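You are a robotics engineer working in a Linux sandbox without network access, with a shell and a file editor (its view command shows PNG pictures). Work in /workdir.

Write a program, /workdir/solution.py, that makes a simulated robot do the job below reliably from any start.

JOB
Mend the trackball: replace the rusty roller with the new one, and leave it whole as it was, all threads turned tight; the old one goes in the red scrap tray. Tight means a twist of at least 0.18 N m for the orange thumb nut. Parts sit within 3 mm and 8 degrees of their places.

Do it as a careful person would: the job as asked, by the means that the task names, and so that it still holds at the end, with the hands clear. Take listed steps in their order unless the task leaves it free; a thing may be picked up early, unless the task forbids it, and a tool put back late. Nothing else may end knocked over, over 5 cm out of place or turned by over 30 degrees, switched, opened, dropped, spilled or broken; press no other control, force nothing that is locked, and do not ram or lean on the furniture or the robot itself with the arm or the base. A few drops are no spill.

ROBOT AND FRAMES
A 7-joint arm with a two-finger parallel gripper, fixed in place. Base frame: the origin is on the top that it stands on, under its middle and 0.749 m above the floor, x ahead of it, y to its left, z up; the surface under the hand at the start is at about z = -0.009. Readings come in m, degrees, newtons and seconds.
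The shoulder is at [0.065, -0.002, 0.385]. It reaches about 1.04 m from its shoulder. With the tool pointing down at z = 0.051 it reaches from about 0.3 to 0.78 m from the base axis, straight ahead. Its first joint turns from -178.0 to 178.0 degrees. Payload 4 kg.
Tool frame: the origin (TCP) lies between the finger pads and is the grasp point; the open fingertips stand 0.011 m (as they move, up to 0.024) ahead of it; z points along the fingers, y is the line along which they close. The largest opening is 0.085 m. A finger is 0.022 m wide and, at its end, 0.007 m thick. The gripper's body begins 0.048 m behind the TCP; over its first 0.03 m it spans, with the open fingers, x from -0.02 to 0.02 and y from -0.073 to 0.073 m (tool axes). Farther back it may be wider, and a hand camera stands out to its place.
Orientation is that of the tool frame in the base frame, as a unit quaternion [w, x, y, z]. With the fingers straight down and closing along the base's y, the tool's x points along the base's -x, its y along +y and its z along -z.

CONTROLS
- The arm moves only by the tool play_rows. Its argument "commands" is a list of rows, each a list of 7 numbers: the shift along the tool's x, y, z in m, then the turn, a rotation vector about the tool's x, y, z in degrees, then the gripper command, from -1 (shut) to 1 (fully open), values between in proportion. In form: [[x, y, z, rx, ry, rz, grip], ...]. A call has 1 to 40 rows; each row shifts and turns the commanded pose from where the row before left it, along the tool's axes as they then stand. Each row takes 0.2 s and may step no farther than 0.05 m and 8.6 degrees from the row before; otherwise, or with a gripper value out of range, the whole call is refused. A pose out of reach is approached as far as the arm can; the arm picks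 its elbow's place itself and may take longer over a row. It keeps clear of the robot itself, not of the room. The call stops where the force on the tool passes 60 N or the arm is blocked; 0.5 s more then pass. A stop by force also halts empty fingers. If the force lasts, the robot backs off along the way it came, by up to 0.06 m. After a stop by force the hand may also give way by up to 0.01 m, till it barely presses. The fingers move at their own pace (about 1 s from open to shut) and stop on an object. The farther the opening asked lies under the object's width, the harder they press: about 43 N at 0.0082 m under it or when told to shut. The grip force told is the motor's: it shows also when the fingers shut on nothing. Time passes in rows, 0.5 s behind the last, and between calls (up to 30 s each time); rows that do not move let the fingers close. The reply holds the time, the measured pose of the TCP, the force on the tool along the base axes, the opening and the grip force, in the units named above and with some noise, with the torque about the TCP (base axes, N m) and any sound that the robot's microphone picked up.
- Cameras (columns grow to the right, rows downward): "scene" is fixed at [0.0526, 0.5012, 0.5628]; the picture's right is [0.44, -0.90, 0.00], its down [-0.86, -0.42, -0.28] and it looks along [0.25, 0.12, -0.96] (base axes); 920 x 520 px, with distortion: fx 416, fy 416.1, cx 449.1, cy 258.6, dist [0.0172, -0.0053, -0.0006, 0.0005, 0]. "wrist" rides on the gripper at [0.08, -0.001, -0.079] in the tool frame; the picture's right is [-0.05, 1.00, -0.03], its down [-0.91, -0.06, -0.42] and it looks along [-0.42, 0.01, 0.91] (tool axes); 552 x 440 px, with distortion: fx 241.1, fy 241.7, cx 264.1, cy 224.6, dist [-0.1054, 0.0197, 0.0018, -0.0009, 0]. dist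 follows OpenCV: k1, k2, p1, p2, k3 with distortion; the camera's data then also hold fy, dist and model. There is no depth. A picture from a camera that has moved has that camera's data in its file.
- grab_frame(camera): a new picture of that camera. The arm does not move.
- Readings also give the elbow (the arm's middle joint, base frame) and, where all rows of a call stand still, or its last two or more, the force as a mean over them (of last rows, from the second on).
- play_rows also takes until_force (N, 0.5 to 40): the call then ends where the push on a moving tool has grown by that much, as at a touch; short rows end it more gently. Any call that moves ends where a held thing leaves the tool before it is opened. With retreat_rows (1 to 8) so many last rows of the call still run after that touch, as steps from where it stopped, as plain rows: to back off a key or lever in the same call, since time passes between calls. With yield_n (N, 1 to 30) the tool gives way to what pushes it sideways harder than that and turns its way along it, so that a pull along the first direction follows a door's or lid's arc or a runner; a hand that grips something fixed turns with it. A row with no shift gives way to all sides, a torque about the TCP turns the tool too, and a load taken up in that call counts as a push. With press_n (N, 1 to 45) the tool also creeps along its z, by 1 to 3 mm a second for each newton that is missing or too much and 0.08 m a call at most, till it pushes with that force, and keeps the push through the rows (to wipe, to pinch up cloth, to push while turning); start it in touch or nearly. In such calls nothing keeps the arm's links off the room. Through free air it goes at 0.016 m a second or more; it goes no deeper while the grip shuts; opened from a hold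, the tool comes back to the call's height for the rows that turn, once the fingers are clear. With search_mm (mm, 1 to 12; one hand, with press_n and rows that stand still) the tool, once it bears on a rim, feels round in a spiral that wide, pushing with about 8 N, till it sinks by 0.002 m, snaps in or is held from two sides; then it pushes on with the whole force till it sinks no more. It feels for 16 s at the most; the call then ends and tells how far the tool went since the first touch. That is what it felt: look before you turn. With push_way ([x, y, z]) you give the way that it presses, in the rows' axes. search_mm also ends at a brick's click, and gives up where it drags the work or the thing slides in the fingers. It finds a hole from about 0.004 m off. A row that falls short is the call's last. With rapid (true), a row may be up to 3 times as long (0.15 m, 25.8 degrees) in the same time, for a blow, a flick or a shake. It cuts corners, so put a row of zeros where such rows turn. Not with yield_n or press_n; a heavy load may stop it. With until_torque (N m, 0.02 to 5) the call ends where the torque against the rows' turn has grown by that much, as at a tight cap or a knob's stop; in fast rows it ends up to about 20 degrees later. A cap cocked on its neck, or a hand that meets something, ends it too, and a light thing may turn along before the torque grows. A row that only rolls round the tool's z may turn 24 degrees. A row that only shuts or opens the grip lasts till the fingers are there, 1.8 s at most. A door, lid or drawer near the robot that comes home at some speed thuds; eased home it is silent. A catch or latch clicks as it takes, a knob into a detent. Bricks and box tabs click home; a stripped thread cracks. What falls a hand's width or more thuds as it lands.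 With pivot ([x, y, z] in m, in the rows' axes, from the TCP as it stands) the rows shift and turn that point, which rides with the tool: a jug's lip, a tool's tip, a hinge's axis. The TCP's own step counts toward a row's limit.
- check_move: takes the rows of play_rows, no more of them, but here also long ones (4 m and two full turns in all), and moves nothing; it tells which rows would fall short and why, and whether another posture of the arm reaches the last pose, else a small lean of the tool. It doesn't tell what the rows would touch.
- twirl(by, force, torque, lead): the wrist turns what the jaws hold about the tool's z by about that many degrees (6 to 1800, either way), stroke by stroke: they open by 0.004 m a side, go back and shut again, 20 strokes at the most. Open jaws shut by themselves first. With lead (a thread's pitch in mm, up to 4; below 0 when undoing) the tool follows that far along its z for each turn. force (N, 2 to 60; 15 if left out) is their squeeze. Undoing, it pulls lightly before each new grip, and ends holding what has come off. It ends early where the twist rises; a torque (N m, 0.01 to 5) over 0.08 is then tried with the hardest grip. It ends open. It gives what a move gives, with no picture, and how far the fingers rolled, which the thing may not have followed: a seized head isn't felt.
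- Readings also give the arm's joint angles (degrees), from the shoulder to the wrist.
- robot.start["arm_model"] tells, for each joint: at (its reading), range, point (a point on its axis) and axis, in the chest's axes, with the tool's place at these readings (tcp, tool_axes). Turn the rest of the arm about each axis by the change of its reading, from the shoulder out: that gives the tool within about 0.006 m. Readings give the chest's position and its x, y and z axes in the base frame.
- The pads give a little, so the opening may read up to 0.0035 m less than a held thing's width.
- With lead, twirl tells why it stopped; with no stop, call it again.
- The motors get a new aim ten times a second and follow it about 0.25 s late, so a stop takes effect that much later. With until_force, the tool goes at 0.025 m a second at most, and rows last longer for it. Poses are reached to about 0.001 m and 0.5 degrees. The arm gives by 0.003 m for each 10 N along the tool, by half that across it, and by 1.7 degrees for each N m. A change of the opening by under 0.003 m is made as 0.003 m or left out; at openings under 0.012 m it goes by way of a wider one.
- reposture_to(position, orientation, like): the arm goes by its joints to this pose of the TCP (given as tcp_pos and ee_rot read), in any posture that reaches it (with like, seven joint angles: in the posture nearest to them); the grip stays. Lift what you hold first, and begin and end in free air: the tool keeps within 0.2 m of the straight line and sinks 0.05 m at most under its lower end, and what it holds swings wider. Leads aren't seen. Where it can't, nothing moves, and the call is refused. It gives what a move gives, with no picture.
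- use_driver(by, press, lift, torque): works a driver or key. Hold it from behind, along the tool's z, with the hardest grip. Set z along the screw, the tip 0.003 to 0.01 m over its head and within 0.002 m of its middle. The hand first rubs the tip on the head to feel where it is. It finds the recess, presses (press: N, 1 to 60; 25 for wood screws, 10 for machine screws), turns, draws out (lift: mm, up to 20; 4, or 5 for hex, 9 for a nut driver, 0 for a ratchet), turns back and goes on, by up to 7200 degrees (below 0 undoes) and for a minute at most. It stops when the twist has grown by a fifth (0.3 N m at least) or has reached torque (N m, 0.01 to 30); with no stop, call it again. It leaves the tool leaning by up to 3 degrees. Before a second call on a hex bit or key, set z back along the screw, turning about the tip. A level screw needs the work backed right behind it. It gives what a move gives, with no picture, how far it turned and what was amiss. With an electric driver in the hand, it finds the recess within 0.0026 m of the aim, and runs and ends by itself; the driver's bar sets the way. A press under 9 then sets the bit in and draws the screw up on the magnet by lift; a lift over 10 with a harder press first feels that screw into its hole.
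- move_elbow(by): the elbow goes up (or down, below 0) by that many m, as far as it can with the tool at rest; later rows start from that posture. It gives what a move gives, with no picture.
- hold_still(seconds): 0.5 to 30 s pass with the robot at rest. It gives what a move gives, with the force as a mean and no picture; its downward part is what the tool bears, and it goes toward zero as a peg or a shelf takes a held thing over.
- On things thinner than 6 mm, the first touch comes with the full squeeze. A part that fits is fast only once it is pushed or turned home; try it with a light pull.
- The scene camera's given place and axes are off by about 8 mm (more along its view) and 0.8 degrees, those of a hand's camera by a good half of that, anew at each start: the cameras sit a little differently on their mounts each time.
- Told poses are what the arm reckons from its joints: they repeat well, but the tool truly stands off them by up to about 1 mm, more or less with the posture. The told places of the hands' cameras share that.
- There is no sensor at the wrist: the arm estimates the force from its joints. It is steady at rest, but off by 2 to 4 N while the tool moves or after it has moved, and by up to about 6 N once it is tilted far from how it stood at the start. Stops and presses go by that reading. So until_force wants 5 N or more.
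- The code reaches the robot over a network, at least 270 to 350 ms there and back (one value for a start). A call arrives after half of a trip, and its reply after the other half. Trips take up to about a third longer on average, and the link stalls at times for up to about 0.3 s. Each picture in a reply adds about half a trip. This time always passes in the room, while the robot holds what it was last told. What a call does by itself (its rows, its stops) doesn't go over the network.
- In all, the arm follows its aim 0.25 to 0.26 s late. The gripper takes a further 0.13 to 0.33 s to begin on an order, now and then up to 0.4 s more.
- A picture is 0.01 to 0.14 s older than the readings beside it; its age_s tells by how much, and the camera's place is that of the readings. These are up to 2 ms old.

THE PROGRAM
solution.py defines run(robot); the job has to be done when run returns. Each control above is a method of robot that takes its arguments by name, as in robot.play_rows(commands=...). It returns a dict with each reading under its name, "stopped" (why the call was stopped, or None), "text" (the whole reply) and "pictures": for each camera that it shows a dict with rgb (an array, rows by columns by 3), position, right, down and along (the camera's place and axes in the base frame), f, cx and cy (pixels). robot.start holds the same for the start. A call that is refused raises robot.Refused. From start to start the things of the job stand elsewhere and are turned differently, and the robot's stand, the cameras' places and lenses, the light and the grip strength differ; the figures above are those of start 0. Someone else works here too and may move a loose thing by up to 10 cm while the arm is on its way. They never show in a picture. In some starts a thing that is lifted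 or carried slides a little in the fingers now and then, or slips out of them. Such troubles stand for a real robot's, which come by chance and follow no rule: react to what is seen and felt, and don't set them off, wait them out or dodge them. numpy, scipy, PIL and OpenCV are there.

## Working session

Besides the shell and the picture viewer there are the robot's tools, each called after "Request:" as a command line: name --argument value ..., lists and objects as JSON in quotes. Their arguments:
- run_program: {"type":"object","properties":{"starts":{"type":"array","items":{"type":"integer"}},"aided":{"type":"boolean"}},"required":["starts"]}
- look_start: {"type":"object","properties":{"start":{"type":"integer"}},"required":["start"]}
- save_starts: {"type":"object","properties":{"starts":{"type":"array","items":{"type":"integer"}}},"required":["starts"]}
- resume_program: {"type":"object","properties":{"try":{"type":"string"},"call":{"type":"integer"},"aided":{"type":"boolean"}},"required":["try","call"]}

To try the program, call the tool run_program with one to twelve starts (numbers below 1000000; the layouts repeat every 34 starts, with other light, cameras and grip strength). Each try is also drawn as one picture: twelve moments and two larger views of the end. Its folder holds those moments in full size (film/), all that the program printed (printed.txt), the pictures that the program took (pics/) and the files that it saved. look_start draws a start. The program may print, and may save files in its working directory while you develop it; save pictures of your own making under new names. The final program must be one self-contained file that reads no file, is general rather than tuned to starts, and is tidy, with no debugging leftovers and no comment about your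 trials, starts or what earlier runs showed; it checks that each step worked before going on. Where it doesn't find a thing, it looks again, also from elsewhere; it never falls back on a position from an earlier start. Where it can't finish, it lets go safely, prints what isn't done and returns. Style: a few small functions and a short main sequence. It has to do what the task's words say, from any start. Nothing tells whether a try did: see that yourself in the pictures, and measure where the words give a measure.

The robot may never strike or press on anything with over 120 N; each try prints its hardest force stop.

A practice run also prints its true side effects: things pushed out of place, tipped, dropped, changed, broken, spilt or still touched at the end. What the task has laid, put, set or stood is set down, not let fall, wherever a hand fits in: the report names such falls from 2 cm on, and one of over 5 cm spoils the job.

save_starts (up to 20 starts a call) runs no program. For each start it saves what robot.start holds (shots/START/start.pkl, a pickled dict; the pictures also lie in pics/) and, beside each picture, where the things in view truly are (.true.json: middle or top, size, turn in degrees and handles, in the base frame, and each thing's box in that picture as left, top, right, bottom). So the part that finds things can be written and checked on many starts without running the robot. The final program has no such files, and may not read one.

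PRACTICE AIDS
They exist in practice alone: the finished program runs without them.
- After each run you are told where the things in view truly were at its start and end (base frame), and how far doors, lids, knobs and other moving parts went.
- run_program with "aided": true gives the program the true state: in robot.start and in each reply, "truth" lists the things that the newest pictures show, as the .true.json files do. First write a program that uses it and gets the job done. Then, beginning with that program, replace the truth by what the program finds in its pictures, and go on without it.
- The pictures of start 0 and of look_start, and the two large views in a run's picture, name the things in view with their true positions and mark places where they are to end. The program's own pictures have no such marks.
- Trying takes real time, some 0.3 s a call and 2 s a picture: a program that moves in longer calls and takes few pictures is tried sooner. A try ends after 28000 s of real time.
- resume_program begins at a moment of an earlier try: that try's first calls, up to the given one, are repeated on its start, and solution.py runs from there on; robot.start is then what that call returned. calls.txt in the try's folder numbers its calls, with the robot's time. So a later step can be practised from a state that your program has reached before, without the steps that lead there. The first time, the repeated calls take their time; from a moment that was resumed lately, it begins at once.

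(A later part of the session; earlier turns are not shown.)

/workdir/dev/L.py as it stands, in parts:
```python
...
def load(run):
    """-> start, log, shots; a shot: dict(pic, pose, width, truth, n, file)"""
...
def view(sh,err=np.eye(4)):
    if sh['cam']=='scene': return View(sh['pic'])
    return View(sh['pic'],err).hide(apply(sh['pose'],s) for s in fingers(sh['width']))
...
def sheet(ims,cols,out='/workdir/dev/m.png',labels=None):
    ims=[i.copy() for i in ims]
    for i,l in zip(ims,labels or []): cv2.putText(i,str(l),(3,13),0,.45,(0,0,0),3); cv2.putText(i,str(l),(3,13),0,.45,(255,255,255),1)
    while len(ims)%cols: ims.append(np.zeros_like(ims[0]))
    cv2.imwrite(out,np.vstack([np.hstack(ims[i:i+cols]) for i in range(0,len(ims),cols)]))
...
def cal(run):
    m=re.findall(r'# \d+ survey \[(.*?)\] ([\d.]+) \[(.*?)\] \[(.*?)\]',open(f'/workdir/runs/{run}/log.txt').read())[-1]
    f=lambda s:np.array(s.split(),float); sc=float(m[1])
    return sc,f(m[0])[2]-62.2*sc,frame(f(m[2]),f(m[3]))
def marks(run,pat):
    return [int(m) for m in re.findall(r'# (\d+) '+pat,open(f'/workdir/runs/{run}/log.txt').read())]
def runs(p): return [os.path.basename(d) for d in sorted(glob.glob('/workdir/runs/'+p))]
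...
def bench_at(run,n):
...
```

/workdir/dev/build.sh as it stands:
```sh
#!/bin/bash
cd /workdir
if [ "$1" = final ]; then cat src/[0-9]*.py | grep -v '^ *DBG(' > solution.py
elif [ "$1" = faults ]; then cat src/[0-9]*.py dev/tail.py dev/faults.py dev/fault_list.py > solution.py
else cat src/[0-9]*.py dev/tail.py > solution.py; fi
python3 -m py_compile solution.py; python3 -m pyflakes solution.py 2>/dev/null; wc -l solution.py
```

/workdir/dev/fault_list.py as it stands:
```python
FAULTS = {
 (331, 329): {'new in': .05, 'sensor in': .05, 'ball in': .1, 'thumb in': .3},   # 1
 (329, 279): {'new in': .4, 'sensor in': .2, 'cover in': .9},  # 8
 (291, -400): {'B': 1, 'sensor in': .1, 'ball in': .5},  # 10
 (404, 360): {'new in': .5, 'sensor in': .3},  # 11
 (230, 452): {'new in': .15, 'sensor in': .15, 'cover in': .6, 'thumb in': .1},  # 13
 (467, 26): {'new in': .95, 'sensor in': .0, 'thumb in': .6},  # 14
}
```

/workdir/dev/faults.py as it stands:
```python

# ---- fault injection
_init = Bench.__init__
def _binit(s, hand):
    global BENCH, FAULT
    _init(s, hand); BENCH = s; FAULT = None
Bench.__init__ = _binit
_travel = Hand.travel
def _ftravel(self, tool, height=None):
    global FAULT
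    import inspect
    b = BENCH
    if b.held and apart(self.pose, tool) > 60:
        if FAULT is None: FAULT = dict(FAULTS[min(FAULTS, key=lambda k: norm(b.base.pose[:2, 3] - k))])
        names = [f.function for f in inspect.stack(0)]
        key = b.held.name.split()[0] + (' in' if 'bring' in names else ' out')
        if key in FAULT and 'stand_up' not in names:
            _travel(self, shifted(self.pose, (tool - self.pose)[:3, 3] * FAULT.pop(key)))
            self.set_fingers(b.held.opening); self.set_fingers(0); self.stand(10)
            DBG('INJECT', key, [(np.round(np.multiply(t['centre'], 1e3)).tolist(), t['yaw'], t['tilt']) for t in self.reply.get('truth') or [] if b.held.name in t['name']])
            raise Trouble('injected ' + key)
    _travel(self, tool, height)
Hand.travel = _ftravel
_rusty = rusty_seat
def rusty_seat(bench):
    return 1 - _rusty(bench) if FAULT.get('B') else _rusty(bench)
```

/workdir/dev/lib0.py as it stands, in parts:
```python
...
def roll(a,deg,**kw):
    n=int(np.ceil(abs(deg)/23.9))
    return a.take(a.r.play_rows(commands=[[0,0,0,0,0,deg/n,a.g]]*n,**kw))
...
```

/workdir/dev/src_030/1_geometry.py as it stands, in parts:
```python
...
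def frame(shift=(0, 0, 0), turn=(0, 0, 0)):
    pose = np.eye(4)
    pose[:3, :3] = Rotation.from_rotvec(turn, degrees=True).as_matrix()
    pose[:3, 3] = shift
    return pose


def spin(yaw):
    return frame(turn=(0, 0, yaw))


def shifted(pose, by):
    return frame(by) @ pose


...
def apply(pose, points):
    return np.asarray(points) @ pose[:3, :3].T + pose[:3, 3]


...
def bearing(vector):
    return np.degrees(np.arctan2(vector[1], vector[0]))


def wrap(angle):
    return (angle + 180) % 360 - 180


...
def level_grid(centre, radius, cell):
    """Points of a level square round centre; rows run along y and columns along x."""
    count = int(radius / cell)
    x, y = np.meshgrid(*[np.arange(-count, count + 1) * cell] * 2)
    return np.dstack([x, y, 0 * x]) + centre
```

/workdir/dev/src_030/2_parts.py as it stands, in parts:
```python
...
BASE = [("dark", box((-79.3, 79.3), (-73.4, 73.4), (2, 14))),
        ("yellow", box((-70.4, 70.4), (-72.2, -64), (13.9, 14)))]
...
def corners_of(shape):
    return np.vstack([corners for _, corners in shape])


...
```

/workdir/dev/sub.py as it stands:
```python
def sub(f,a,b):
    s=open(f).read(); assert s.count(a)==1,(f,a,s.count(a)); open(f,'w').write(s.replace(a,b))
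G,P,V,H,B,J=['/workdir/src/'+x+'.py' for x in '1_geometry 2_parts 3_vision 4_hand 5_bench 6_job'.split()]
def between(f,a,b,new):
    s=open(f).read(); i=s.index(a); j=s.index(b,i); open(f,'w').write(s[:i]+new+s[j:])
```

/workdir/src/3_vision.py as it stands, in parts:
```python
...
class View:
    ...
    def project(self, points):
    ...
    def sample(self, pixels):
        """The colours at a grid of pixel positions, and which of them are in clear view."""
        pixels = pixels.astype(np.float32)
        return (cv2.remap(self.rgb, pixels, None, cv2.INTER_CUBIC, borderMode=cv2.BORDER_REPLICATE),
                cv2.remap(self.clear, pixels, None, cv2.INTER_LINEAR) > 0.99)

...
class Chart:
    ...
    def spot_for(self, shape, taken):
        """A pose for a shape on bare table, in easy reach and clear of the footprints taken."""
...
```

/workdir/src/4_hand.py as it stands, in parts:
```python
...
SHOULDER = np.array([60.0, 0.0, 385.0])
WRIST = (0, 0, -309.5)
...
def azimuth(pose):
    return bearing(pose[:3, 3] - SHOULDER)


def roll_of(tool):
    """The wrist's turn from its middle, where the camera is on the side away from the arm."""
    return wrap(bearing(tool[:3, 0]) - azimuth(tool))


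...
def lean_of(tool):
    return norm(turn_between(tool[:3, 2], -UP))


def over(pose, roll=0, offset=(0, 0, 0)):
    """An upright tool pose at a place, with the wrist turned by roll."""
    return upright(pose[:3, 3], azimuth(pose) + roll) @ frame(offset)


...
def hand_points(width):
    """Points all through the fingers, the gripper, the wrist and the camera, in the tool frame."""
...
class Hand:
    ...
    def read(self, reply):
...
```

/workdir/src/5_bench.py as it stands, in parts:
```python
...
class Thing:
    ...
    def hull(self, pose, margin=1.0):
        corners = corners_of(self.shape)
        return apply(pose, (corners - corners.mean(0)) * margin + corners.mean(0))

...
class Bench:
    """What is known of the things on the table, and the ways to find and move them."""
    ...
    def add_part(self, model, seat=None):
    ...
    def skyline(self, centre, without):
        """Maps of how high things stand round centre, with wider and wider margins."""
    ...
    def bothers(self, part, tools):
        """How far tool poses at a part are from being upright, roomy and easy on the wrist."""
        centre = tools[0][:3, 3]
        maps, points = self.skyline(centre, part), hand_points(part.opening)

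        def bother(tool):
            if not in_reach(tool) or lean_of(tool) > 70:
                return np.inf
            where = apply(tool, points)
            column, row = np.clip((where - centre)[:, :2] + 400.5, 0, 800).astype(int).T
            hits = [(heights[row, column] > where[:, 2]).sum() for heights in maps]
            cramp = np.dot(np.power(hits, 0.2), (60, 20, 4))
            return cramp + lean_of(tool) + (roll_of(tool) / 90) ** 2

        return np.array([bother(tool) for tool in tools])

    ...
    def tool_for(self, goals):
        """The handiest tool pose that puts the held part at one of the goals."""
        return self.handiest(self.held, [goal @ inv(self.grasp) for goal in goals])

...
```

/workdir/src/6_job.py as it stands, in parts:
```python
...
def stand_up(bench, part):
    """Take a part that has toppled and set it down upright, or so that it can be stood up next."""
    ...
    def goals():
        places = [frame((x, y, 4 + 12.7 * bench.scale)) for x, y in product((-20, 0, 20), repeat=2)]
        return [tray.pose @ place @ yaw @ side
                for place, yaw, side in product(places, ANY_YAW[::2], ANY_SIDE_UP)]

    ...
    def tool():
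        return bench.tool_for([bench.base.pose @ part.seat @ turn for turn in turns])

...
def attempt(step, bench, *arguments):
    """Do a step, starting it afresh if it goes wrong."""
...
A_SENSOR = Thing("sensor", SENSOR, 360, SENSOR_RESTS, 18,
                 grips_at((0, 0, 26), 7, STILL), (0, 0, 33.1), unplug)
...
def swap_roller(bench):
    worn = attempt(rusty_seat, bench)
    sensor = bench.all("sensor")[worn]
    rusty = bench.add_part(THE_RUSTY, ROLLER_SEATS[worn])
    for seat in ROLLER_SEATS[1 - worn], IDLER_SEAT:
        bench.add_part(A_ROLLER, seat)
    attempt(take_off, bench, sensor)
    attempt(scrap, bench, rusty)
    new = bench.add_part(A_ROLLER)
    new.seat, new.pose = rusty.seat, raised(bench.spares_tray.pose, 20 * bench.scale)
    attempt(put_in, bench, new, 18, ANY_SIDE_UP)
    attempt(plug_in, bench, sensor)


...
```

View /workdir/dev/m.png

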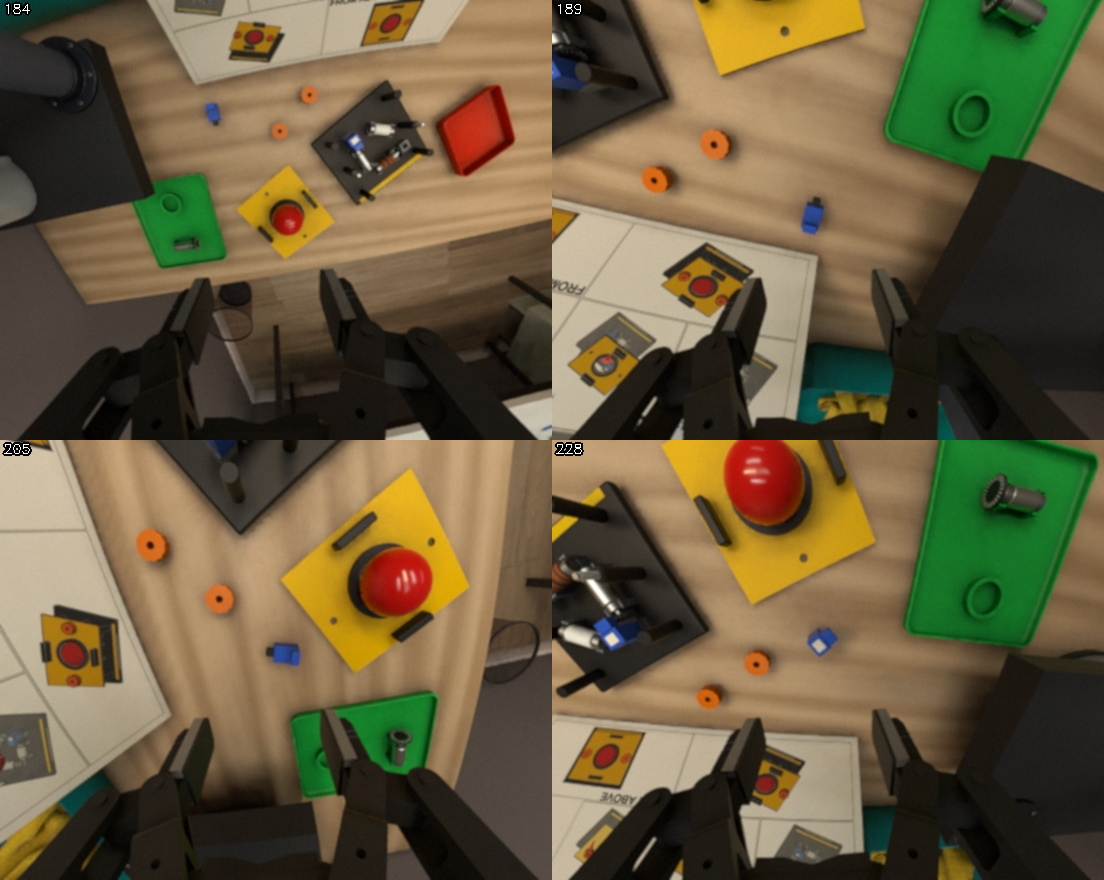

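```bash
cd /workdir && cat > dev/t_n.py <<'EOF'
exec(open('dev/L.py').read())
seen={}
for run in runs('02[1-9]*'):
    if os.path.exists(f'runs/{run}/log.pkl'): seen[int(run.split('start')[1])%34]=run
ims=[];lab=[]
grid=level_grid(np.array([0,0,102.]),280,3.2)
for L in sorted(seen):
    run=seen[L]
    try: st,log,shots=load(run); sc,tz,err=cal(run)
    except Exception as e: continue
    best=None
    for s in shots:
        if s['cam']=='scene' or s['pose'][2,3]<250: continue
        v=view(s,err); rgb,clear=v.sample(v.project(grid)); clear&=apply(inv(v.pose),grid)[...,2]>50
        if best is None or clear.sum()>best[0]: best=(clear.sum(),rgb*clear[...,None])
    v=view(shots[0]); rgb,clear=v.sample(v.project(grid)); rgb=rgb*clear[...,None]
    if clear.sum()<best[0]: rgb=best[1]
    im=np.uint8(255*(np.clip(rgb[:,:,::-1],0,255)/255)**.6).copy()
    p=lambda x,y:(int(x/3.2+87),int(y/3.2+87))
    cv2.circle(im,p(60,0),3,(0,0,255),-1); cv2.rectangle(im,p(-120,-120),p(122,238),(0,255,255),1); cv2.circle(im,p(-60,180),14,(0,255,0),1)
    ims.append(im[::-1]); lab.append(L)
sheet(ims,7,labels=lab); print(lab)
EOF
python3 dev/t_n.py
```

```text
[0, 1, 2, 3, 4, 5, 6, 7, 8, 9, 10, 11, 12, 13, 14, 15, 16, 17, 18, 19, 20, 22, 23, 24, 25, 26, 27, 28, 29, 30, 31, 32]
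```

View /workdir/dev/m.png

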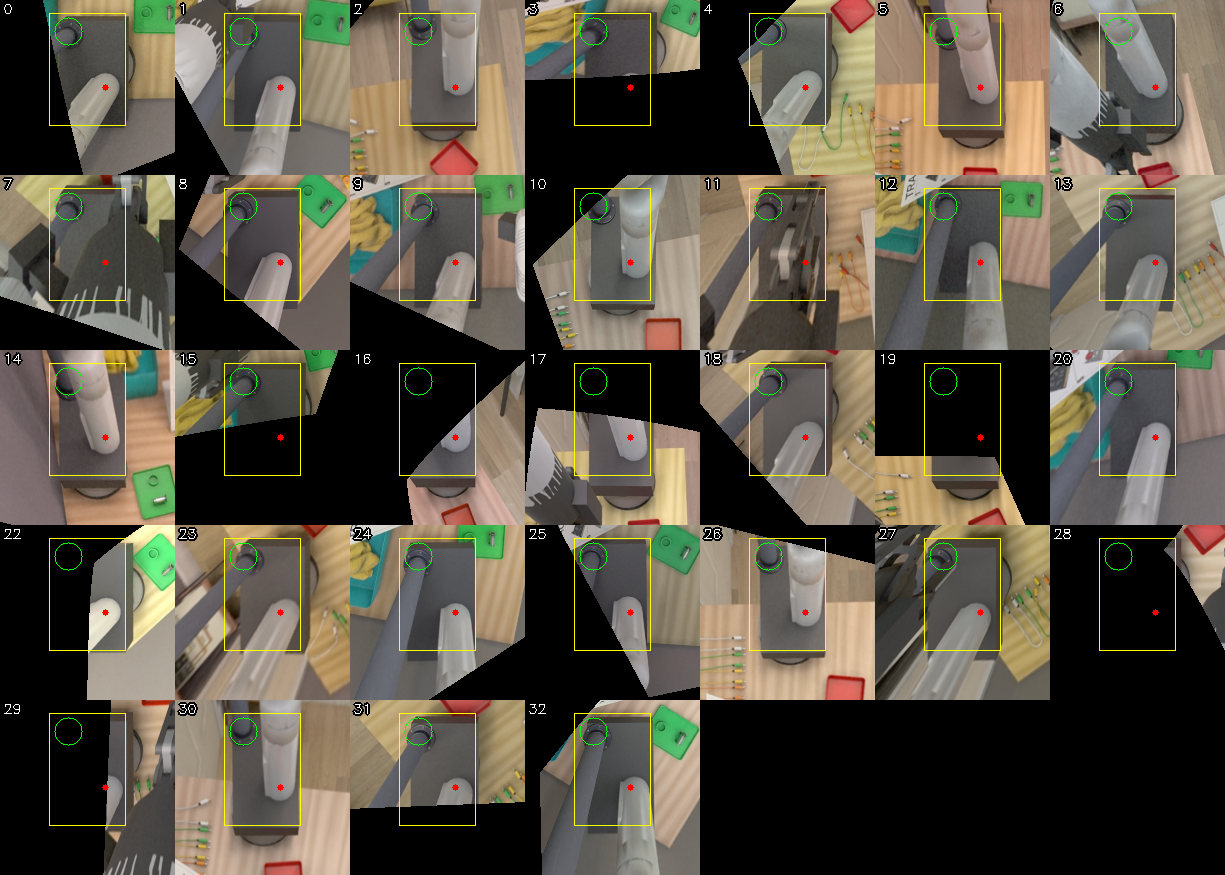

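```bash
cd /workdir && cat > dev/t_o.py <<'EOF'
exec(open('dev/L.py').read())
M=np.array([-60,180.])
def seg(a,b):
    a,b=a[:2],b[:2]; t=np.clip((M-a)@(b-a)/max((b-a)@(b-a),1e-9),0,1); return norm(a+t*(b-a)-M)
rows=[]
for run in sum((runs(p) for p in sys.argv[1:]),[]):
    if not os.path.exists(f'runs/{run}/log.pkl'): continue
    st,log=pickle.load(open(f'runs/{run}/log.pkl','rb')); R=[]
    lines={l.split()[0]:l.split()[2] for l in open(f'runs/{run}/log.txt') if l[0].isdigit()}
    for i,(n,kw,o) in enumerate([(0,0,st)]+log):
        if 'elbow' not in o or 'tcp_pos' not in o: continue
        P=frame(np.multiply(o['tcp_pos'],1e3)); P[:3,:3]=Rotation.from_quat(np.roll(o['ee_rot'],-1)).as_matrix()
        w=apply(P,WRIST); e=np.multiply(o['elbow'],1e3)
        R.append((min(seg(SHOULDER,e),seg(e,w)),seg(SHOULDER,w),bearing(w-SHOULDER),bearing(e-SHOULDER),o['joint angles'][2],i,lean_of(P)))
    R=np.array(R); m=R[R[:,0].argmin()]
    rows.append((m[0],f"{run} L{int(run.split('start')[1])%34} {m.round().astype(int)} start {R[0,:3].round()} maxaz {R[:,2].max():.0f} j3 {R[:,4].min():.0f}..{R[:,4].max():.0f} {lines.get(str(int(m[5])),'')[:50]}"))
for _,l in sorted(rows)[:30]: print(l)
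EOF
python3 dev/t_o.py '02[1-9]*'
```

```text
022_start9 L9 [ 49 141  83 110  44  10   0] start [209. 201.  55.] maxaz 98 j3 -74..44 play<travel<_ftravel<look
028_start1040 L20 [ 50 109  94 110  30  10   0] start [105.  68. 105.] maxaz 105 j3 -79..30 play<travel<look<survey
022_start8 L8 [ 56  72 104 109  10 243   0] start [216. 216.  22.] maxaz 104 j3 -43..159 play<travel<_ftravel<inspect
026_start1035 L15 [ 61 124  89 107  51  27   0] start [153. 134.  86.] maxaz 100 j3 -92..51 play<regrip<unscrew<lift_out<take_off<attempt
028_start1035 L15 [ 61 123  89 107  51  26   0] start [153. 134.  86.] maxaz 99 j3 -78..51 play<regrip<unscrew<lift_out<take_off<attempt
021_start658 L12 [ 62 158  77 107  56  26   0] start [190. 179.  68.] maxaz 80 j3 -79..56 play<regrip<unscrew<lift_out<take_off<attempt
021_start340 L0 [ 63 129  87 107  57  34   0] start [216. 216.  37.] maxaz 98 j3 -81..57 play<regrip<unscrew<lift_out<take_off<attempt
021_start7 L7 [ 69 160  76 105  65  26   0] start [178. 164.  75.] maxaz 87 j3 -81..65 play<regrip<unscrew<lift_out<take_off<attempt
027_start1035 L15 [ 76 125  88 103  42  17   1] start [153. 134.  86.] maxaz 89 j3 -61..42 play<travel<look<survey
022_start11 L11 [ 80 173  71 102  45 326   7] start [208. 200.  56.] maxaz 88 j3 -29..63 play<travel<_ftravel<inspect
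029_start1044 L24 [ 82 184  66 101  65  32   0] start [196. 185.  65.] maxaz 94 j3 -78..65 play<regrip<unscrew<lift_out<take_off<attempt
022_start13 L13 [ 85 164  74 101  42  33   0] start [104.  50. 110.] maxaz 110 j3 -42..56 play<regrip<unscrew<lift_out<take_off<attempt
026_start1028 L8 [ 87 205  52 100  74  17   0] start [150. 126.  88.] maxaz 88 j3 -74..91 play<travel<look<survey
028_start1038 L18 [ 88 183  66 100  65  26   0] start [146. 130.  87.] maxaz 91 j3 -77..65 play<regrip<unscrew<lift_out<take_off<attempt
023_start13 L13 [ 89 165  74  99  40  31   0] start [104.  50. 110.] maxaz 110 j3 -47..54 play<regrip<unscrew<lift_out<take_off<attempt
025_start13 L13 [ 89 165  74  99  41  34   0] start [104.  50. 110.] maxaz 110 j3 -82..57 play<regrip<unscrew<lift_out<take_off<attempt
026_start1021 L1 [ 90 200  56  99  73  17   0] start [131. 117.  91.] maxaz 91 j3 -76..73 play<travel<look<survey
025_start1 L1 [ 91 186  65  99  60 270   0] start [216. 215.  41.] maxaz 77 j3 -55..91 play<travel<_ftravel<inspect
024_start13 L13 [ 95 165  74  98  38  31   0] start [104.  50. 110.] maxaz 110 j3 -43..57 play<regrip<unscrew<lift_out<take_off<attempt
029_start1051 L31 [ 98 126  88  97  13 173   0] start [216. 215.  41.] maxaz 88 j3 -79..69 play<feel<lower<set_down<scrap
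029_start1045 L25 [ 99 197  58  97  67  31   0] start [212. 201.  55.] maxaz 82 j3 -78..67 play<regrip<unscrew<lift_out<take_off<attempt
024_start1 L1 [104 197  58  95  65  31   0] start [216. 215.  41.] maxaz 75 j3 -52..65 play<regrip<unscrew<lift_out<take_off<attempt
025_start8 L8 [104 211  47  95  78 233   0] start [216. 216.  22.] maxaz 95 j3 -43..86 play<travel<_ftravel<wide_views
023_start1 L1 [105 197  58  95  63  31   1] start [216. 215.  41.] maxaz 76 j3 -44..63 play<regrip<unscrew<lift_out<take_off<attempt
027_start7 L7 [105 163  75  95  49  17   0] start [178. 164.  75.] maxaz 77 j3 -59..49 play<travel<look<survey
022_start1 L1 [105 197  58  95  63  31   0] start [216. 215.  41.] maxaz 75 j3 -45..63 play<regrip<unscrew<lift_out<take_off<attempt
023_start8 L8 [112 191  62  93  45 224   0] start [216. 216.  22.] maxaz 67 j3 -43..58 play<travel<_ftravel<inspect
021_start445 L3 [118 183  66  91  52  31   0] start [216. 216.  27.] maxaz 78 j3 -78..52 play<regrip<unscrew<lift_out<take_off<attempt
023_start11 L11 [122 203  54  89  67  31   0] start [208. 200.  56.] maxaz 56 j3 -28..67 play<regrip<unscrew<lift_out<take_off<attempt
024_start11 L11 [122 203  54  89  67  31   0] start [208. 200.  56.] maxaz 63 j3 -28..67 play<regrip<unscrew<lift_out<take_off<attempt
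```

```bash
cd /workdir && cp solution.py dev/final_030.py && cat > solution.py <<'EOF'
def run(robot):
    print(robot.start["text"])
EOF
```

```text
(no output)
```

Request:
resume_program --try "030_start2040" --call 155

```text
start 2040: the program ran to its end; ended at 507 s after 0 calls; force stops 0; side effects: the hand isn't clear of tb sensor; picture: runs/031_start2040/film.png
truly, at the start (base frame, m): trackball base middle [0.123, 0.592, 0.03], turned 120.0 degrees; new roller middle [0.247, 0.204, 0.012], turned 89.0 degrees; red ball middle [0.123, 0.592, 0.047], turned 120.0 degrees; trackball cover middle [0.123, 0.592, 0.062], turned 120.0 degrees; orange thumb nut middle [0.154, 0.54, 0.064], turned 120.0 degrees; orange thumb nut middle [0.092, 0.645, 0.064], turned 120.0 degrees; scrap top [0.125, 0.804, -0.005], turned 117.0 degrees; trackball leaflet middle [-0.131, 0.516, 0.123], turned 91.0 degrees; spares tray middle [0.205, 0.2, 0.002], turned 89.0 degrees; red scrap tray middle [0.125, 0.804, 0.005], turned 117.0 degrees
truly, at the end (base frame, m): trackball base middle [0.122, 0.593, 0.03], turned 121.0 degrees; new roller middle [0.247, 0.204, 0.012], turned 89.0 degrees; steel roller middle [0.134, 0.564, 0.024], turned -149.0 degrees; idler roller middle [0.092, 0.601, 0.024], turned 76.0 degrees; red ball middle [0.227, 0.418, 0.021], turned 106.0 degrees; trackball cover middle [0.228, 0.418, 0.001], turned 30.0 degrees; optical sensor middle [0.021, 0.325, 0.003], turned -1.0 degrees; optical sensor middle [0.105, 0.547, 0.031], turned -149.0 degrees; orange thumb nut middle [0.067, 0.431, -0.001], turned 16.0 degrees; orange thumb nut middle [0.019, 0.49, -0.001], turned -62.0 degrees; rusty roller middle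 [0.147, 0.613, 0.024], turned 121.0 degrees; scrap top [0.125, 0.804, -0.005], turned 117.0 degrees; spares tray middle [0.205, 0.2, 0.002], turned 89.0 degrees; trackball leaflet middle [-0.131, 0.516, 0.123], turned 91.0 degrees; shirt basket middle [-0.302, 0.124, 0.026], turned 91.0 degrees; yellow t-shirt middle [-0.307, 0.115, 0.03], its own corners (two of the hem, then the upper outer ends) [[-0.232, 0.108, -0.004], [-0.312, 0.094, -0.004], [-0.325, 0.221, -0.004], [-0.251, 0.035, -0.004]], the middle of its top edge [-0.4, 0.175, -0.004], 18% lying open
t: 507.3
tcp_pos: [0.0237, 0.3252, 0.0459]
ee_rot: [0.003, 0.999, -0.022, -0.042]
wrist_force: [-2.0, 1.9, 1.0]
wrist_torque: [-0.26, -0.19, 0.28]
gripper_width: 0.032
grasp_force: 0.0
joint angles: [87.6, 47.9, -5.3, 129.4, -17.8, 3.0, -75.8]
elbow: [0.0779, 0.3111, 0.667]
joints allow a turn about the tool's z of: [160.0, -350.0]
chest position: [-0.0, -0.0002, 0.3851]
chest axes: [[1.0, 0.0, 0.0], [0.0, 1.0, 0.0], [0.0, 0.0, 1.0]]
```

Request:
resume_program --try "030_start2040" --call 172

```text
start 2040: the program ran to its end; ended at 557 s after 0 calls; force stops 0; side effects: tb sensor is still touched; picture: runs/032_start2040/film.png
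truly, at the start (base frame, m): trackball base middle [0.123, 0.592, 0.03], turned 120.0 degrees; new roller middle [0.247, 0.204, 0.012], turned 89.0 degrees; red ball middle [0.123, 0.592, 0.047], turned 120.0 degrees; trackball cover middle [0.123, 0.592, 0.062], turned 120.0 degrees; orange thumb nut middle [0.154, 0.54, 0.064], turned 120.0 degrees; orange thumb nut middle [0.092, 0.645, 0.064], turned 120.0 degrees; scrap top [0.125, 0.804, -0.005], turned 117.0 degrees; trackball leaflet middle [-0.131, 0.516, 0.123], turned 91.0 degrees; spares tray middle [0.205, 0.2, 0.002], turned 89.0 degrees; red scrap tray middle [0.125, 0.804, 0.005], turned 117.0 degrees
truly, at the end (base frame, m): trackball base middle [0.122, 0.593, 0.03], turned 121.0 degrees; steel roller middle [0.134, 0.564, 0.024], turned -149.0 degrees; idler roller middle [0.092, 0.601, 0.024], turned 76.0 degrees; red ball middle [0.227, 0.418, 0.021], turned 106.0 degrees; trackball cover middle [0.228, 0.418, 0.001], turned 30.0 degrees; optical sensor middle [0.117, 0.363, 0.003], turned -85.0 degrees; optical sensor middle [0.105, 0.547, 0.031], turned -149.0 degrees; orange thumb nut middle [0.067, 0.431, -0.001], turned 16.0 degrees; orange thumb nut middle [0.019, 0.49, -0.001], turned -62.0 degrees; rusty roller middle [0.147, 0.613, 0.024], turned 121.0 degrees; scrap top [0.125, 0.804, -0.005], turned 117.0 degrees; spares tray middle [0.205, 0.2, 0.002], turned 89.0 degrees; trackball leaflet middle [-0.131, 0.516, 0.123], turned 91.0 degrees; red scrap tray middle [0.125, 0.804, 0.005], turned 117.0 degrees
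t: 556.6
tcp_pos: [0.1267, 0.3607, 0.0169]
ee_rot: [-0.032, 0.958, -0.117, -0.259]
wrist_force: [-1.5, 0.7, 3.0]
mean force: [-1.61, 1.04, 2.01]
wrist_torque: [0.13, -0.12, 0.34]
gripper_width: 0.0187
grasp_force: 56.7
joint angles: [40.1, 63.0, -22.0, 114.9, -26.3, 18.3, -40.6]
elbow: [0.35, 0.2359, 0.5781]
joints allow a turn about the tool's z of: [170.0, -310.0]
chest position: [-0.0, -0.0002, 0.3851]
chest axes: [[1.0, 0.0, 0.0], [0.0, 1.0, 0.0], [0.0, 0.0, 1.0]]
```

Request:
resume_program --try "030_start2040" --call 147

```text
start 2040: the program ran to its end; ended at 446 s after 0 calls; force stops 0; side effects: none; picture: runs/033_start2040/film.png
truly, at the start (base frame, m): trackball base middle [0.123, 0.592, 0.03], turned 120.0 degrees; new roller middle [0.247, 0.204, 0.012], turned 89.0 degrees; red ball middle [0.123, 0.592, 0.047], turned 120.0 degrees; trackball cover middle [0.123, 0.592, 0.062], turned 120.0 degrees; orange thumb nut middle [0.154, 0.54, 0.064], turned 120.0 degrees; orange thumb nut middle [0.092, 0.645, 0.064], turned 120.0 degrees; scrap top [0.125, 0.804, -0.005], turned 117.0 degrees; trackball leaflet middle [-0.131, 0.516, 0.123], turned 91.0 degrees; spares tray middle [0.205, 0.2, 0.002], turned 89.0 degrees; red scrap tray middle [0.125, 0.804, 0.005], turned 117.0 degrees
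truly, at the end (base frame, m): trackball base middle [0.122, 0.593, 0.03], turned 121.0 degrees; new roller middle [0.247, 0.204, 0.012], turned 89.0 degrees; steel roller middle [0.134, 0.564, 0.024], turned -149.0 degrees; idler roller middle [0.092, 0.601, 0.024], turned 76.0 degrees; red ball middle [0.227, 0.418, 0.021], turned 106.0 degrees; trackball cover middle [0.228, 0.418, 0.001], turned 30.0 degrees; optical sensor middle [0.021, 0.325, 0.003], turned -1.0 degrees; optical sensor middle [0.105, 0.547, 0.031], turned -149.0 degrees; orange thumb nut middle [0.067, 0.431, -0.001], turned 16.0 degrees; orange thumb nut middle [0.019, 0.49, -0.001], turned -62.0 degrees; rusty roller middle [0.147, 0.613, 0.024], turned 121.0 degrees; scrap top [0.125, 0.804, -0.005], turned 117.0 degrees; trackball leaflet middle [-0.131, 0.516, 0.123], turned 91.0 degrees; spares tray middle [0.205, 0.2, 0.002], turned 89.0 degrees
t: 445.9
tcp_pos: [0.1006, 0.3675, 0.3147]
ee_rot: [0.0, 0.708, 0.707, 0.002]
wrist_force: [-1.9, 0.9, 0.3]
mean force: [-1.91, 0.91, 0.29]
wrist_torque: [-0.03, -0.23, 0.1]
gripper_width: 0.06
grasp_force: 0.0
joint angles: [74.3, 14.8, -11.6, 107.9, 3.7, 57.5, 2.4]
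elbow: [0.094, 0.0999, 0.7921]
joints allow a turn about the tool's z of: [120.0, -240.0]
chest position: [-0.0, -0.0002, 0.3851]
chest axes: [[1.0, 0.0, 0.0], [0.0, 1.0, 0.0], [0.0, 0.0, 1.0]]
```

```bash
cd /workdir && cp dev/final_030.py solution.py; ls runs/033_start2040 runs/033_start2040/film; tail -3 runs/033_start2040/calls.txt; python3 - <<'EOF'
exec(open('dev/L.py').read())
for run,ns in (('022_start8',(305,306,337)),('020_start135',(2,))):
    st,log=pickle.load(open(f'runs/{run}/log.pkl','rb'))
    for n in ns: print(run,n,log[n-1][2]['elbow'],[l for l in log[n-1][2]['text'].split('\n') if not l.startswith(('chest','elbow','ee_rot','joint','t:','tcp','wrist','mean','gr'))])
EOF
awk 'NR>=134 && NR<=203 {printf "%s %.1f%s; ", $1,$2-p,substr($4,1,1)} {p=$2}' runs/030_start2040/calls.txt
```

```text
runs/033_start2040:
calls.txt
film
film.png
printed.txt
solution.py

runs/033_start2040/film:
00_0s.png
01_23s.png
02_51s.png
03_74s.png
04_107s.png
05_140s.png
06_184s.png
07_223s.png
08_273s.png
09_319s.png
10_396s.png
11_446s.png
145 442.6 s play_rows
146 444.3 s play_rows
147 445.9 s play_rows
022_start8 305 [0.1972, -0.3001, 0.6461] ['the upper arm leant on something, up to 36 N', 'hardest press of base, trunk or arm so far: 32 N', 'stops so far: 1', 'stopped in row 13: the arm was blocked (upper arm on something outside); the commanded pose is now the measured one']
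022_start8 306 [0.174, -0.286, 0.6708] ['the forearm leant on something, up to 43 N', 'hardest press of base, trunk or arm so far: 48 N', 'stops so far: 2', 'stopped in row 4: the arm was blocked; the commanded pose is now the measured one']
022_start8 337 [0.2371, -0.3402, 0.5582] ['the forearm leant on something, up to 65 N', 'hardest press of base, trunk or arm so far: 65 N', 'stops so far: 3', 'stopped in row 26: the arm was blocked (forearm on something outside); the commanded pose is now the measured one']
020_start135 2 [0.069, 0.1721, 0.7689] ['stops so far: 1', "stopped in row 2: the arm was blocked (arm near the robot's body); the commanded pose is now the measured one"]
134 3.8p; 135 3.5p; 136 1.2p; 137 1.9p; 138 1.6p; 139 1.5p; 140 1.8p; 141 4.8p; 142 0.4g; 143 6.9p; 144 0.4g; 145 5.2p; 146 1.7p; 147 1.6p; 148 4.2p; 149 0.3g; 150 13.2p; 151 0.3g; 152 5.8p; 153 0.4g; 154 32.4p; 155 4.8p; 156 2.0p; 157 1.9p; 158 7.3p; 159 0.4g; 160 4.9p; 161 4.4p; 162 1.4p; 163 1.5p; 164 1.7p; 165 1.7p; 166 3.9p; 167 0.2g; 168 7.7p; 169 4.9p; 170 1.3p; 171 2.3p; 172 1.8p; 173 6.9p; 174 0.3g; 175 5.1p; 176 4.8p; 177 1.4p; 178 1.8p; 179 1.6p; 180 1.6p; 181 4.7p; 182 0.3g; 183 6.7p; 184 0.3g; 185 16.1p; 186 0.4g; 187 5.8p; 188 0.4g; 189 35.9p; 190 4.5p; 191 1.8p; 192 1.6p; 193 1.9p; 194 3.2p; 195 0.3g; 196 4.2p; 197 4.4p; 198 1.6p; 199 1.4p; 200 1.6p; 201 1.8p; 202 3.9p; 203 0.4g; 
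```

```bash
cd /workdir && cat > solution.py <<'EOF'
def run(robot):
    print(robot.start["text"], robot.start["stopped"])
EOF
```

```text
(no output)
```

Request:
resume_program --try "030_start2040" --call 178

```text
start 2040: the program ran to its end; ended at 577 s after 0 calls; force stops 0; side effects: the hand isn't clear of tb sensor; picture: runs/034_start2040/film.png
truly, at the start (base frame, m): trackball base middle [0.123, 0.592, 0.03], turned 120.0 degrees; new roller middle [0.247, 0.204, 0.012], turned 89.0 degrees; red ball middle [0.123, 0.592, 0.047], turned 120.0 degrees; trackball cover middle [0.123, 0.592, 0.062], turned 120.0 degrees; orange thumb nut middle [0.154, 0.54, 0.064], turned 120.0 degrees; orange thumb nut middle [0.092, 0.645, 0.064], turned 120.0 degrees; scrap top [0.125, 0.804, -0.005], turned 117.0 degrees; trackball leaflet middle [-0.131, 0.516, 0.123], turned 91.0 degrees; spares tray middle [0.205, 0.2, 0.002], turned 89.0 degrees; red scrap tray middle [0.125, 0.804, 0.005], turned 117.0 degrees
truly, at the end (base frame, m): trackball base middle [0.122, 0.593, 0.03], turned 121.0 degrees; new roller middle [0.247, 0.204, 0.012], turned 89.0 degrees; steel roller middle [0.134, 0.564, 0.024], turned -149.0 degrees; idler roller middle [0.092, 0.601, 0.024], turned 76.0 degrees; red ball middle [0.227, 0.418, 0.021], turned 106.0 degrees; trackball cover middle [0.228, 0.418, 0.001], turned 30.0 degrees; optical sensor middle [0.103, 0.364, 0.008], turned 135.0 degrees; optical sensor middle [0.105, 0.547, 0.031], turned -149.0 degrees; orange thumb nut middle [0.067, 0.431, -0.001], turned 16.0 degrees; orange thumb nut middle [0.019, 0.49, -0.001], turned -62.0 degrees; rusty roller middle [0.147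, 0.613, 0.024], turned 121.0 degrees; scrap top [0.125, 0.804, -0.005], turned 117.0 degrees; spares tray middle [0.205, 0.2, 0.002], turned 89.0 degrees; trackball leaflet middle [-0.131, 0.516, 0.123], turned 91.0 degrees
t: 576.7
tcp_pos: [0.1193, 0.34, 0.0308]
ee_rot: [-0.464, 0.321, 0.804, 0.187]
wrist_force: [-2.2, 1.1, -2.6]
wrist_torque: [0.57, 0.29, 0.04]
gripper_width: 0.0315
grasp_force: 0.0
joint angles: [-10.7, 99.6, -50.1, 122.8, 54.0, 12.0, 74.9]
elbow: [0.4669, -0.0839, 0.319]
joints allow a turn about the tool's z of: [250.0, -60.0]
the upper arm leant on something, up to 64 N
chest position: [-0.0, -0.0003, 0.3851]
chest axes: [[1.0, -0.0001, 0.0], [0.0001, 1.0, 0.0], [0.0, 0.0, 1.0]]
hardest press of base, trunk or arm so far: 64 N
stops so far: 1
stopped in row 3: the arm was blocked (upper arm on something outside); the commanded pose is now the measured one stopped in row 3: the arm was blocked (upper arm on something outside); the commanded pose is now the measured one
```

```bash
cd /workdir && cp dev/final_030.py solution.py; ls runs/034_start2040/film | tail -1
```

```text
11_577s.png
```

View /workdir/runs/034_start2040/film/11_577s.png

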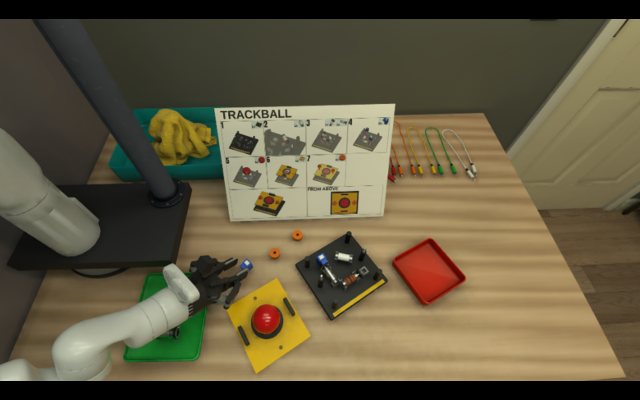

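```bash
cd /workdir && cat runs/030_start2040/pics/000_scene.json | tr -d ' \n'; echo; python3 - <<'EOF'
exec(open('dev/L.py').read())
for run in ('022_start8',):
    print(json.load(open(f'runs/{run}/pics/000_scene.json'))['position'])
for run in runs('02[2-9]*'):
    if not os.path.exists(f'runs/{run}/log.pkl'): continue
    st,log=pickle.load(open(f'runs/{run}/log.pkl','rb'))
    E=np.array([o['elbow']+[o['joint angles'][1]/1e3] for _,_,o in log if 'elbow' in o])*1e3
    print(run[:3],run[9:],E[E[:,2].argmin(),:3].round().astype(int),int(E[:,3].min()),end=' | ')
EOF
```

```text
{"position":[0.394,0.5001,0.7244],"right":[0.0261,0.9997,0.0],"down":[0.8168,-0.0214,-0.5765],"along":[-0.5763,0.0151,-0.8171],"f":437.9,"cx":436.6,"cy":252.9,"fy":438.2,"dist":[0.0165,-0.017,0.0005,-0.0009,0],"model":"radial","age_s":0.051}
[0.2263, 0.4981, 0.567]
022 1 [470  85 431] 17 | 022 10 [ 161 -405  436] 25 | 022 11 [357 256 539] 22 | 022 13 [439 156 480] 26 | 022 8 [371 281 420] -76 | 022 9 [141 411 424] 20 | 023 1 [252 370 446] 17 | 023 10 [ 158 -379  540] 24 | 023 11 [ 64 393 536] 27 | 023 13 [304 339 435] 27 | 023 14 [472 -44 457] 16 | 023 8 [328 319 442] 16 | 024 1 [283 352 441] 17 | 024 10 [ 419 -217  424] 24 | 024 11 [174 376 535] 28 | 024 13 [301 341 438] 27 | 024 14 [475  -4 455] 16 | 024 8 [324 322 446] 16 | 025 1 [286 351 439] 12 | 025 10 [ 200 -392  445] 19 | 025 11 [403 232 462] 18 | 025 13 [471  84 349] 21 | 025 14 [460  82 281] 13 | 025 8 [324 323 445] 12 | 026 1021 [287 350 439] 20 | 026 1025 [  85 -393  533] 28 | 026 1026 [ -43 -406  431] 28 | 026 1028 [327 320 441] 15 | 026 1030 [ 197 -394  442] 24 | 026 1031 [475  22 450] 27 | 026 1034 [474 -58 436] 17 | 026 1035 [170 406 407] 32 | 027 1030 [  -3 -397  510] 26 | 027 1035 [214 381 475] 44 | 027 7 [326 296 522] 41 | 028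 1025 [  76 -418  434] 28 | 028 1035 [156 407 437] 31 | 028 1036 [ 218 -388  425] 20 | 028 1037 [  58 -417  444] 23 | 028 1038 [306 338 429] 29 | 028 1039 [  95 -417  432] 21 | 028 1040 [248 373 433] 28 | 028 1042 [366 283 444] 20 | 029 1043 [474  70 416] 29 | 029 1044 [389 256 441] 21 | 029 1045 [185 396 451] 26 | 029 1046 [ 122 -414  430] 29 | 029 1047 [434 186 434] 32 | 029 1048 [453 140 437] 27 | 029 1051 [441 171 440] 29 | 029 1052 [298 340 453] 26 | 
```

```bash
cd /workdir && cat > dev/t_p.py <<'EOF'
exec(open('/workdir/dev/L.py').read())
from multiprocessing import Pool
DBG=lambda *a:None
def f(a):
    run,seed=a
    n=marks(run,'STEP take_off sensor')[0]; b,shots,err=bench_at(run,n); rng=np.random.default_rng(seed)
    s=b.add_part(A_SENSOR); s.pose=b.base.pose
    fp=apply(b.base.pose,corners_of(BASE)*b.scale*[1,1,0])
    s.spot=b.chart.spot_for(s.shape,[p.hull(p.pose) for p in b.parts]+[fp])
    s.pose=shifted(s.spot,(*rng.uniform(-25,25,2),0))@spin(rng.uniform(0,360))@s.rests[1+seed%4]
    out=[]
    def rec(way,tool):
        w=apply(tool,WRIST); sw=abs(wrap(bearing(w-SHOULDER)-azimuth(tool))); centre=tool[:3,3]; maps=b.skyline(centre,way); where=apply(tool,hand_points(way.opening))
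        c,r=np.clip((where-centre)[:,:2]+400.5,0,800).astype(int).T
        out.append((round(sw),round(lean_of(tool)),int((maps[0][r,c]>where[:,2]).sum())))
    def take(way,tool): rec(way,tool); b.held=way; b.grasp=inv(tool)@way.pose
    def set_down(goals): rec(b.held,b.tool_for(goals)); b.held.pose=goals[0]; b.held=None
    b.take,b.set_down=take,set_down
    for _ in range(4):
        if s.toppled:
            try: stand_up(b,s)
            except Trouble as t: out.append((0,0,999)); break
    return run,s.toppled,out
with Pool(8) as p: R=p.map(f,[(r,k) for r in ('021_start340','028_start1040','029_start1044','028_start1036','026_start1028','029_start1047') for k in range(8)])
for run in dict.fromkeys(r[0] for r in R):
    print(run,*['%s%d:s%d,l%d,h%d'%('X'*int(t),len(o)//2,*np.max(o,axis=0)) for r,t,o in R if r==run])
EOF
time python3 dev/t_p.py; python3 - <<'EOF'
exec(open('dev/sub.py').read())
sub(H,'''def over(pose''','''def swing_of(tool):
    """How far a leaning tool takes the arm to the side, where the room has not been seen."""
    return abs(wrap(azimuth(tool @ frame(WRIST)) - azimuth(tool)))


def over(pose''')
sub(B,'''            return cramp + lean_of(tool) + (roll_of(tool) / 90) ** 2
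''','''            swing = 6 * max(swing_of(tool) - 22, 0)
            return cramp + swing + lean_of(tool) + (roll_of(tool) / 90) ** 2
''')
sub(B,'upright, roomy and easy on the wrist.','upright, roomy and easy on the arm.')
sub(J,'''    attempt(take_off, bench, sensor)
''','''    attempt(Bench.spot_of, bench, sensor)
    attempt(take_off, bench, sensor)
''')
EOF
python3 dev/t_p.py
```

```text
021_start340 1:s20,l50,h3 1:s25,l60,h238 3:s25,l60,h0 2:s25,l60,h0 1:s20,l50,h27 1:s10,l43,h5 1:s25,l60,h0 2:s25,l60,h2
028_start1040 2:s27,l60,h0 1:s27,l60,h0 2:s27,l60,h0 2:s22,l50,h7 2:s27,l60,h0 1:s15,l40,h0 1:s27,l60,h0 1:s27,l60,h0
029_start1044 1:s50,l70,h0 1:s46,l60,h0 2:s45,l60,h0 2:s46,l60,h0 2:s46,l60,h0 1:s46,l60,h0 1:s45,l60,h0 1:s46,l60,h0
028_start1036 1:s26,l70,h0 1:s10,l60,h0 X2:s8,l20,h999 1:s13,l60,h0 1:s26,l70,h0 1:s10,l60,h0 1:s11,l70,h0 1:s15,l60,h0
026_start1028 2:s17,l50,h0 2:s21,l33,h0 2:s29,l50,h0 2:s29,l50,h0 2:s17,l50,h0 1:s22,l33,h0 2:s29,l50,h0 2:s29,l50,h0
029_start1047 2:s35,l60,h0 1:s35,l60,h0 1:s35,l60,h0 2:s35,l60,h0 1:s35,l60,h1 1:s35,l60,h0 2:s35,l60,h0 2:s35,l60,h0
021_start340 1:s20,l50,h3 2:s18,l33,h38 3:s25,l60,h0 2:s23,l50,h0 1:s20,l50,h27 1:s10,l43,h5 1:s25,l60,h0 2:s23,l50,h2
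028_start1040 2:s20,l50,h0 1:s20,l50,h0 2:s17,l50,h0 2:s22,l50,h7 2:s20,l50,h0 1:s15,l40,h0 1:s25,l50,h0 1:s27,l60,h0
029_start1044 2:s20,l50,h0 1:s25,l60,h0 2:s25,l60,h0 2:s25,l60,h0 2:s20,l50,h0 1:s21,l40,h0 1:s26,l60,h0 1:s25,l60,h0
028_start1036 1:s14,l60,h0 1:s10,l60,h0 X2:s8,l20,h999 1:s13,l60,h0 1:s14,l60,h0 1:s10,l60,h0 1:s11,l70,h0 1:s15,l60,h0
026_start1028 2:s17,l50,h0 2:s21,l33,h0 2:s20,l50,h0 2:s21,l50,h0 2:s17,l50,h0 1:s21,l50,h0 2:s20,l50,h0 2:s21,l50,h0
029_start1047 2:s22,l50,h0 1:s14,l40,h0 2:s22,l50,h0 2:s22,l50,h0 2:s22,l50,h0 1:s22,l50,h0 2:s22,l50,h0 2:s22,l50,h0
real	0m56.101s
user	1m48.943s
sys	0m1.097s
```

```bash
cd /workdir && python3 - <<'EOF'
exec(open('dev/sub.py').read())
sub(B,'lean_of(tool) > 70','lean_of(tool) > 75')
exec(open('dev/L.py').read())
for run in runs('02[16789]*'):
    st,log=pickle.load(open(f'runs/{run}/log.pkl','rb')); S=[]
    for _,_,o in log:
        if 'tcp_pos' in o:
            P=frame(np.multiply(o['tcp_pos'],1e3)); P[:3,:3]=Rotation.from_quat(np.roll(o['ee_rot'],-1)).as_matrix(); S.append((swing_of(P),lean_of(P)))
    print(run[9:],np.max(S,0).round().astype(int),end=' ')
EOF
dev/build.sh
```

```text
2 [12 16] 29 [ 7 23] 30 [ 3 24] 340 [ 5 20] 4 [11 16] 445 [ 8 13] 658 [ 7 12] 7 [10 22] 1021 [ 7 11] 1025 [3 7] 1026 [ 4 16] 1028 [11 19] 1030 [12 19] 1031 [2 4] 1034 [ 8 18] 1035 [20 22] 1030 [0 1] 1035 [0 1] 7 [0 1] 1025 [11 16] 1035 [24 23] 1036 [12 22] 1037 [12 30] 1038 [ 9 20] 1039 [ 6 16] 1040 [26 30] 1042 [ 8 16] 1043 [22 20] 1044 [26 30] 1045 [ 3 10] 1046 [ 7 20] 1047 [ 5 19] 1048 [11 19] 1051 [ 3 19] 1052 [ 7 15] 1498 solution.py
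```

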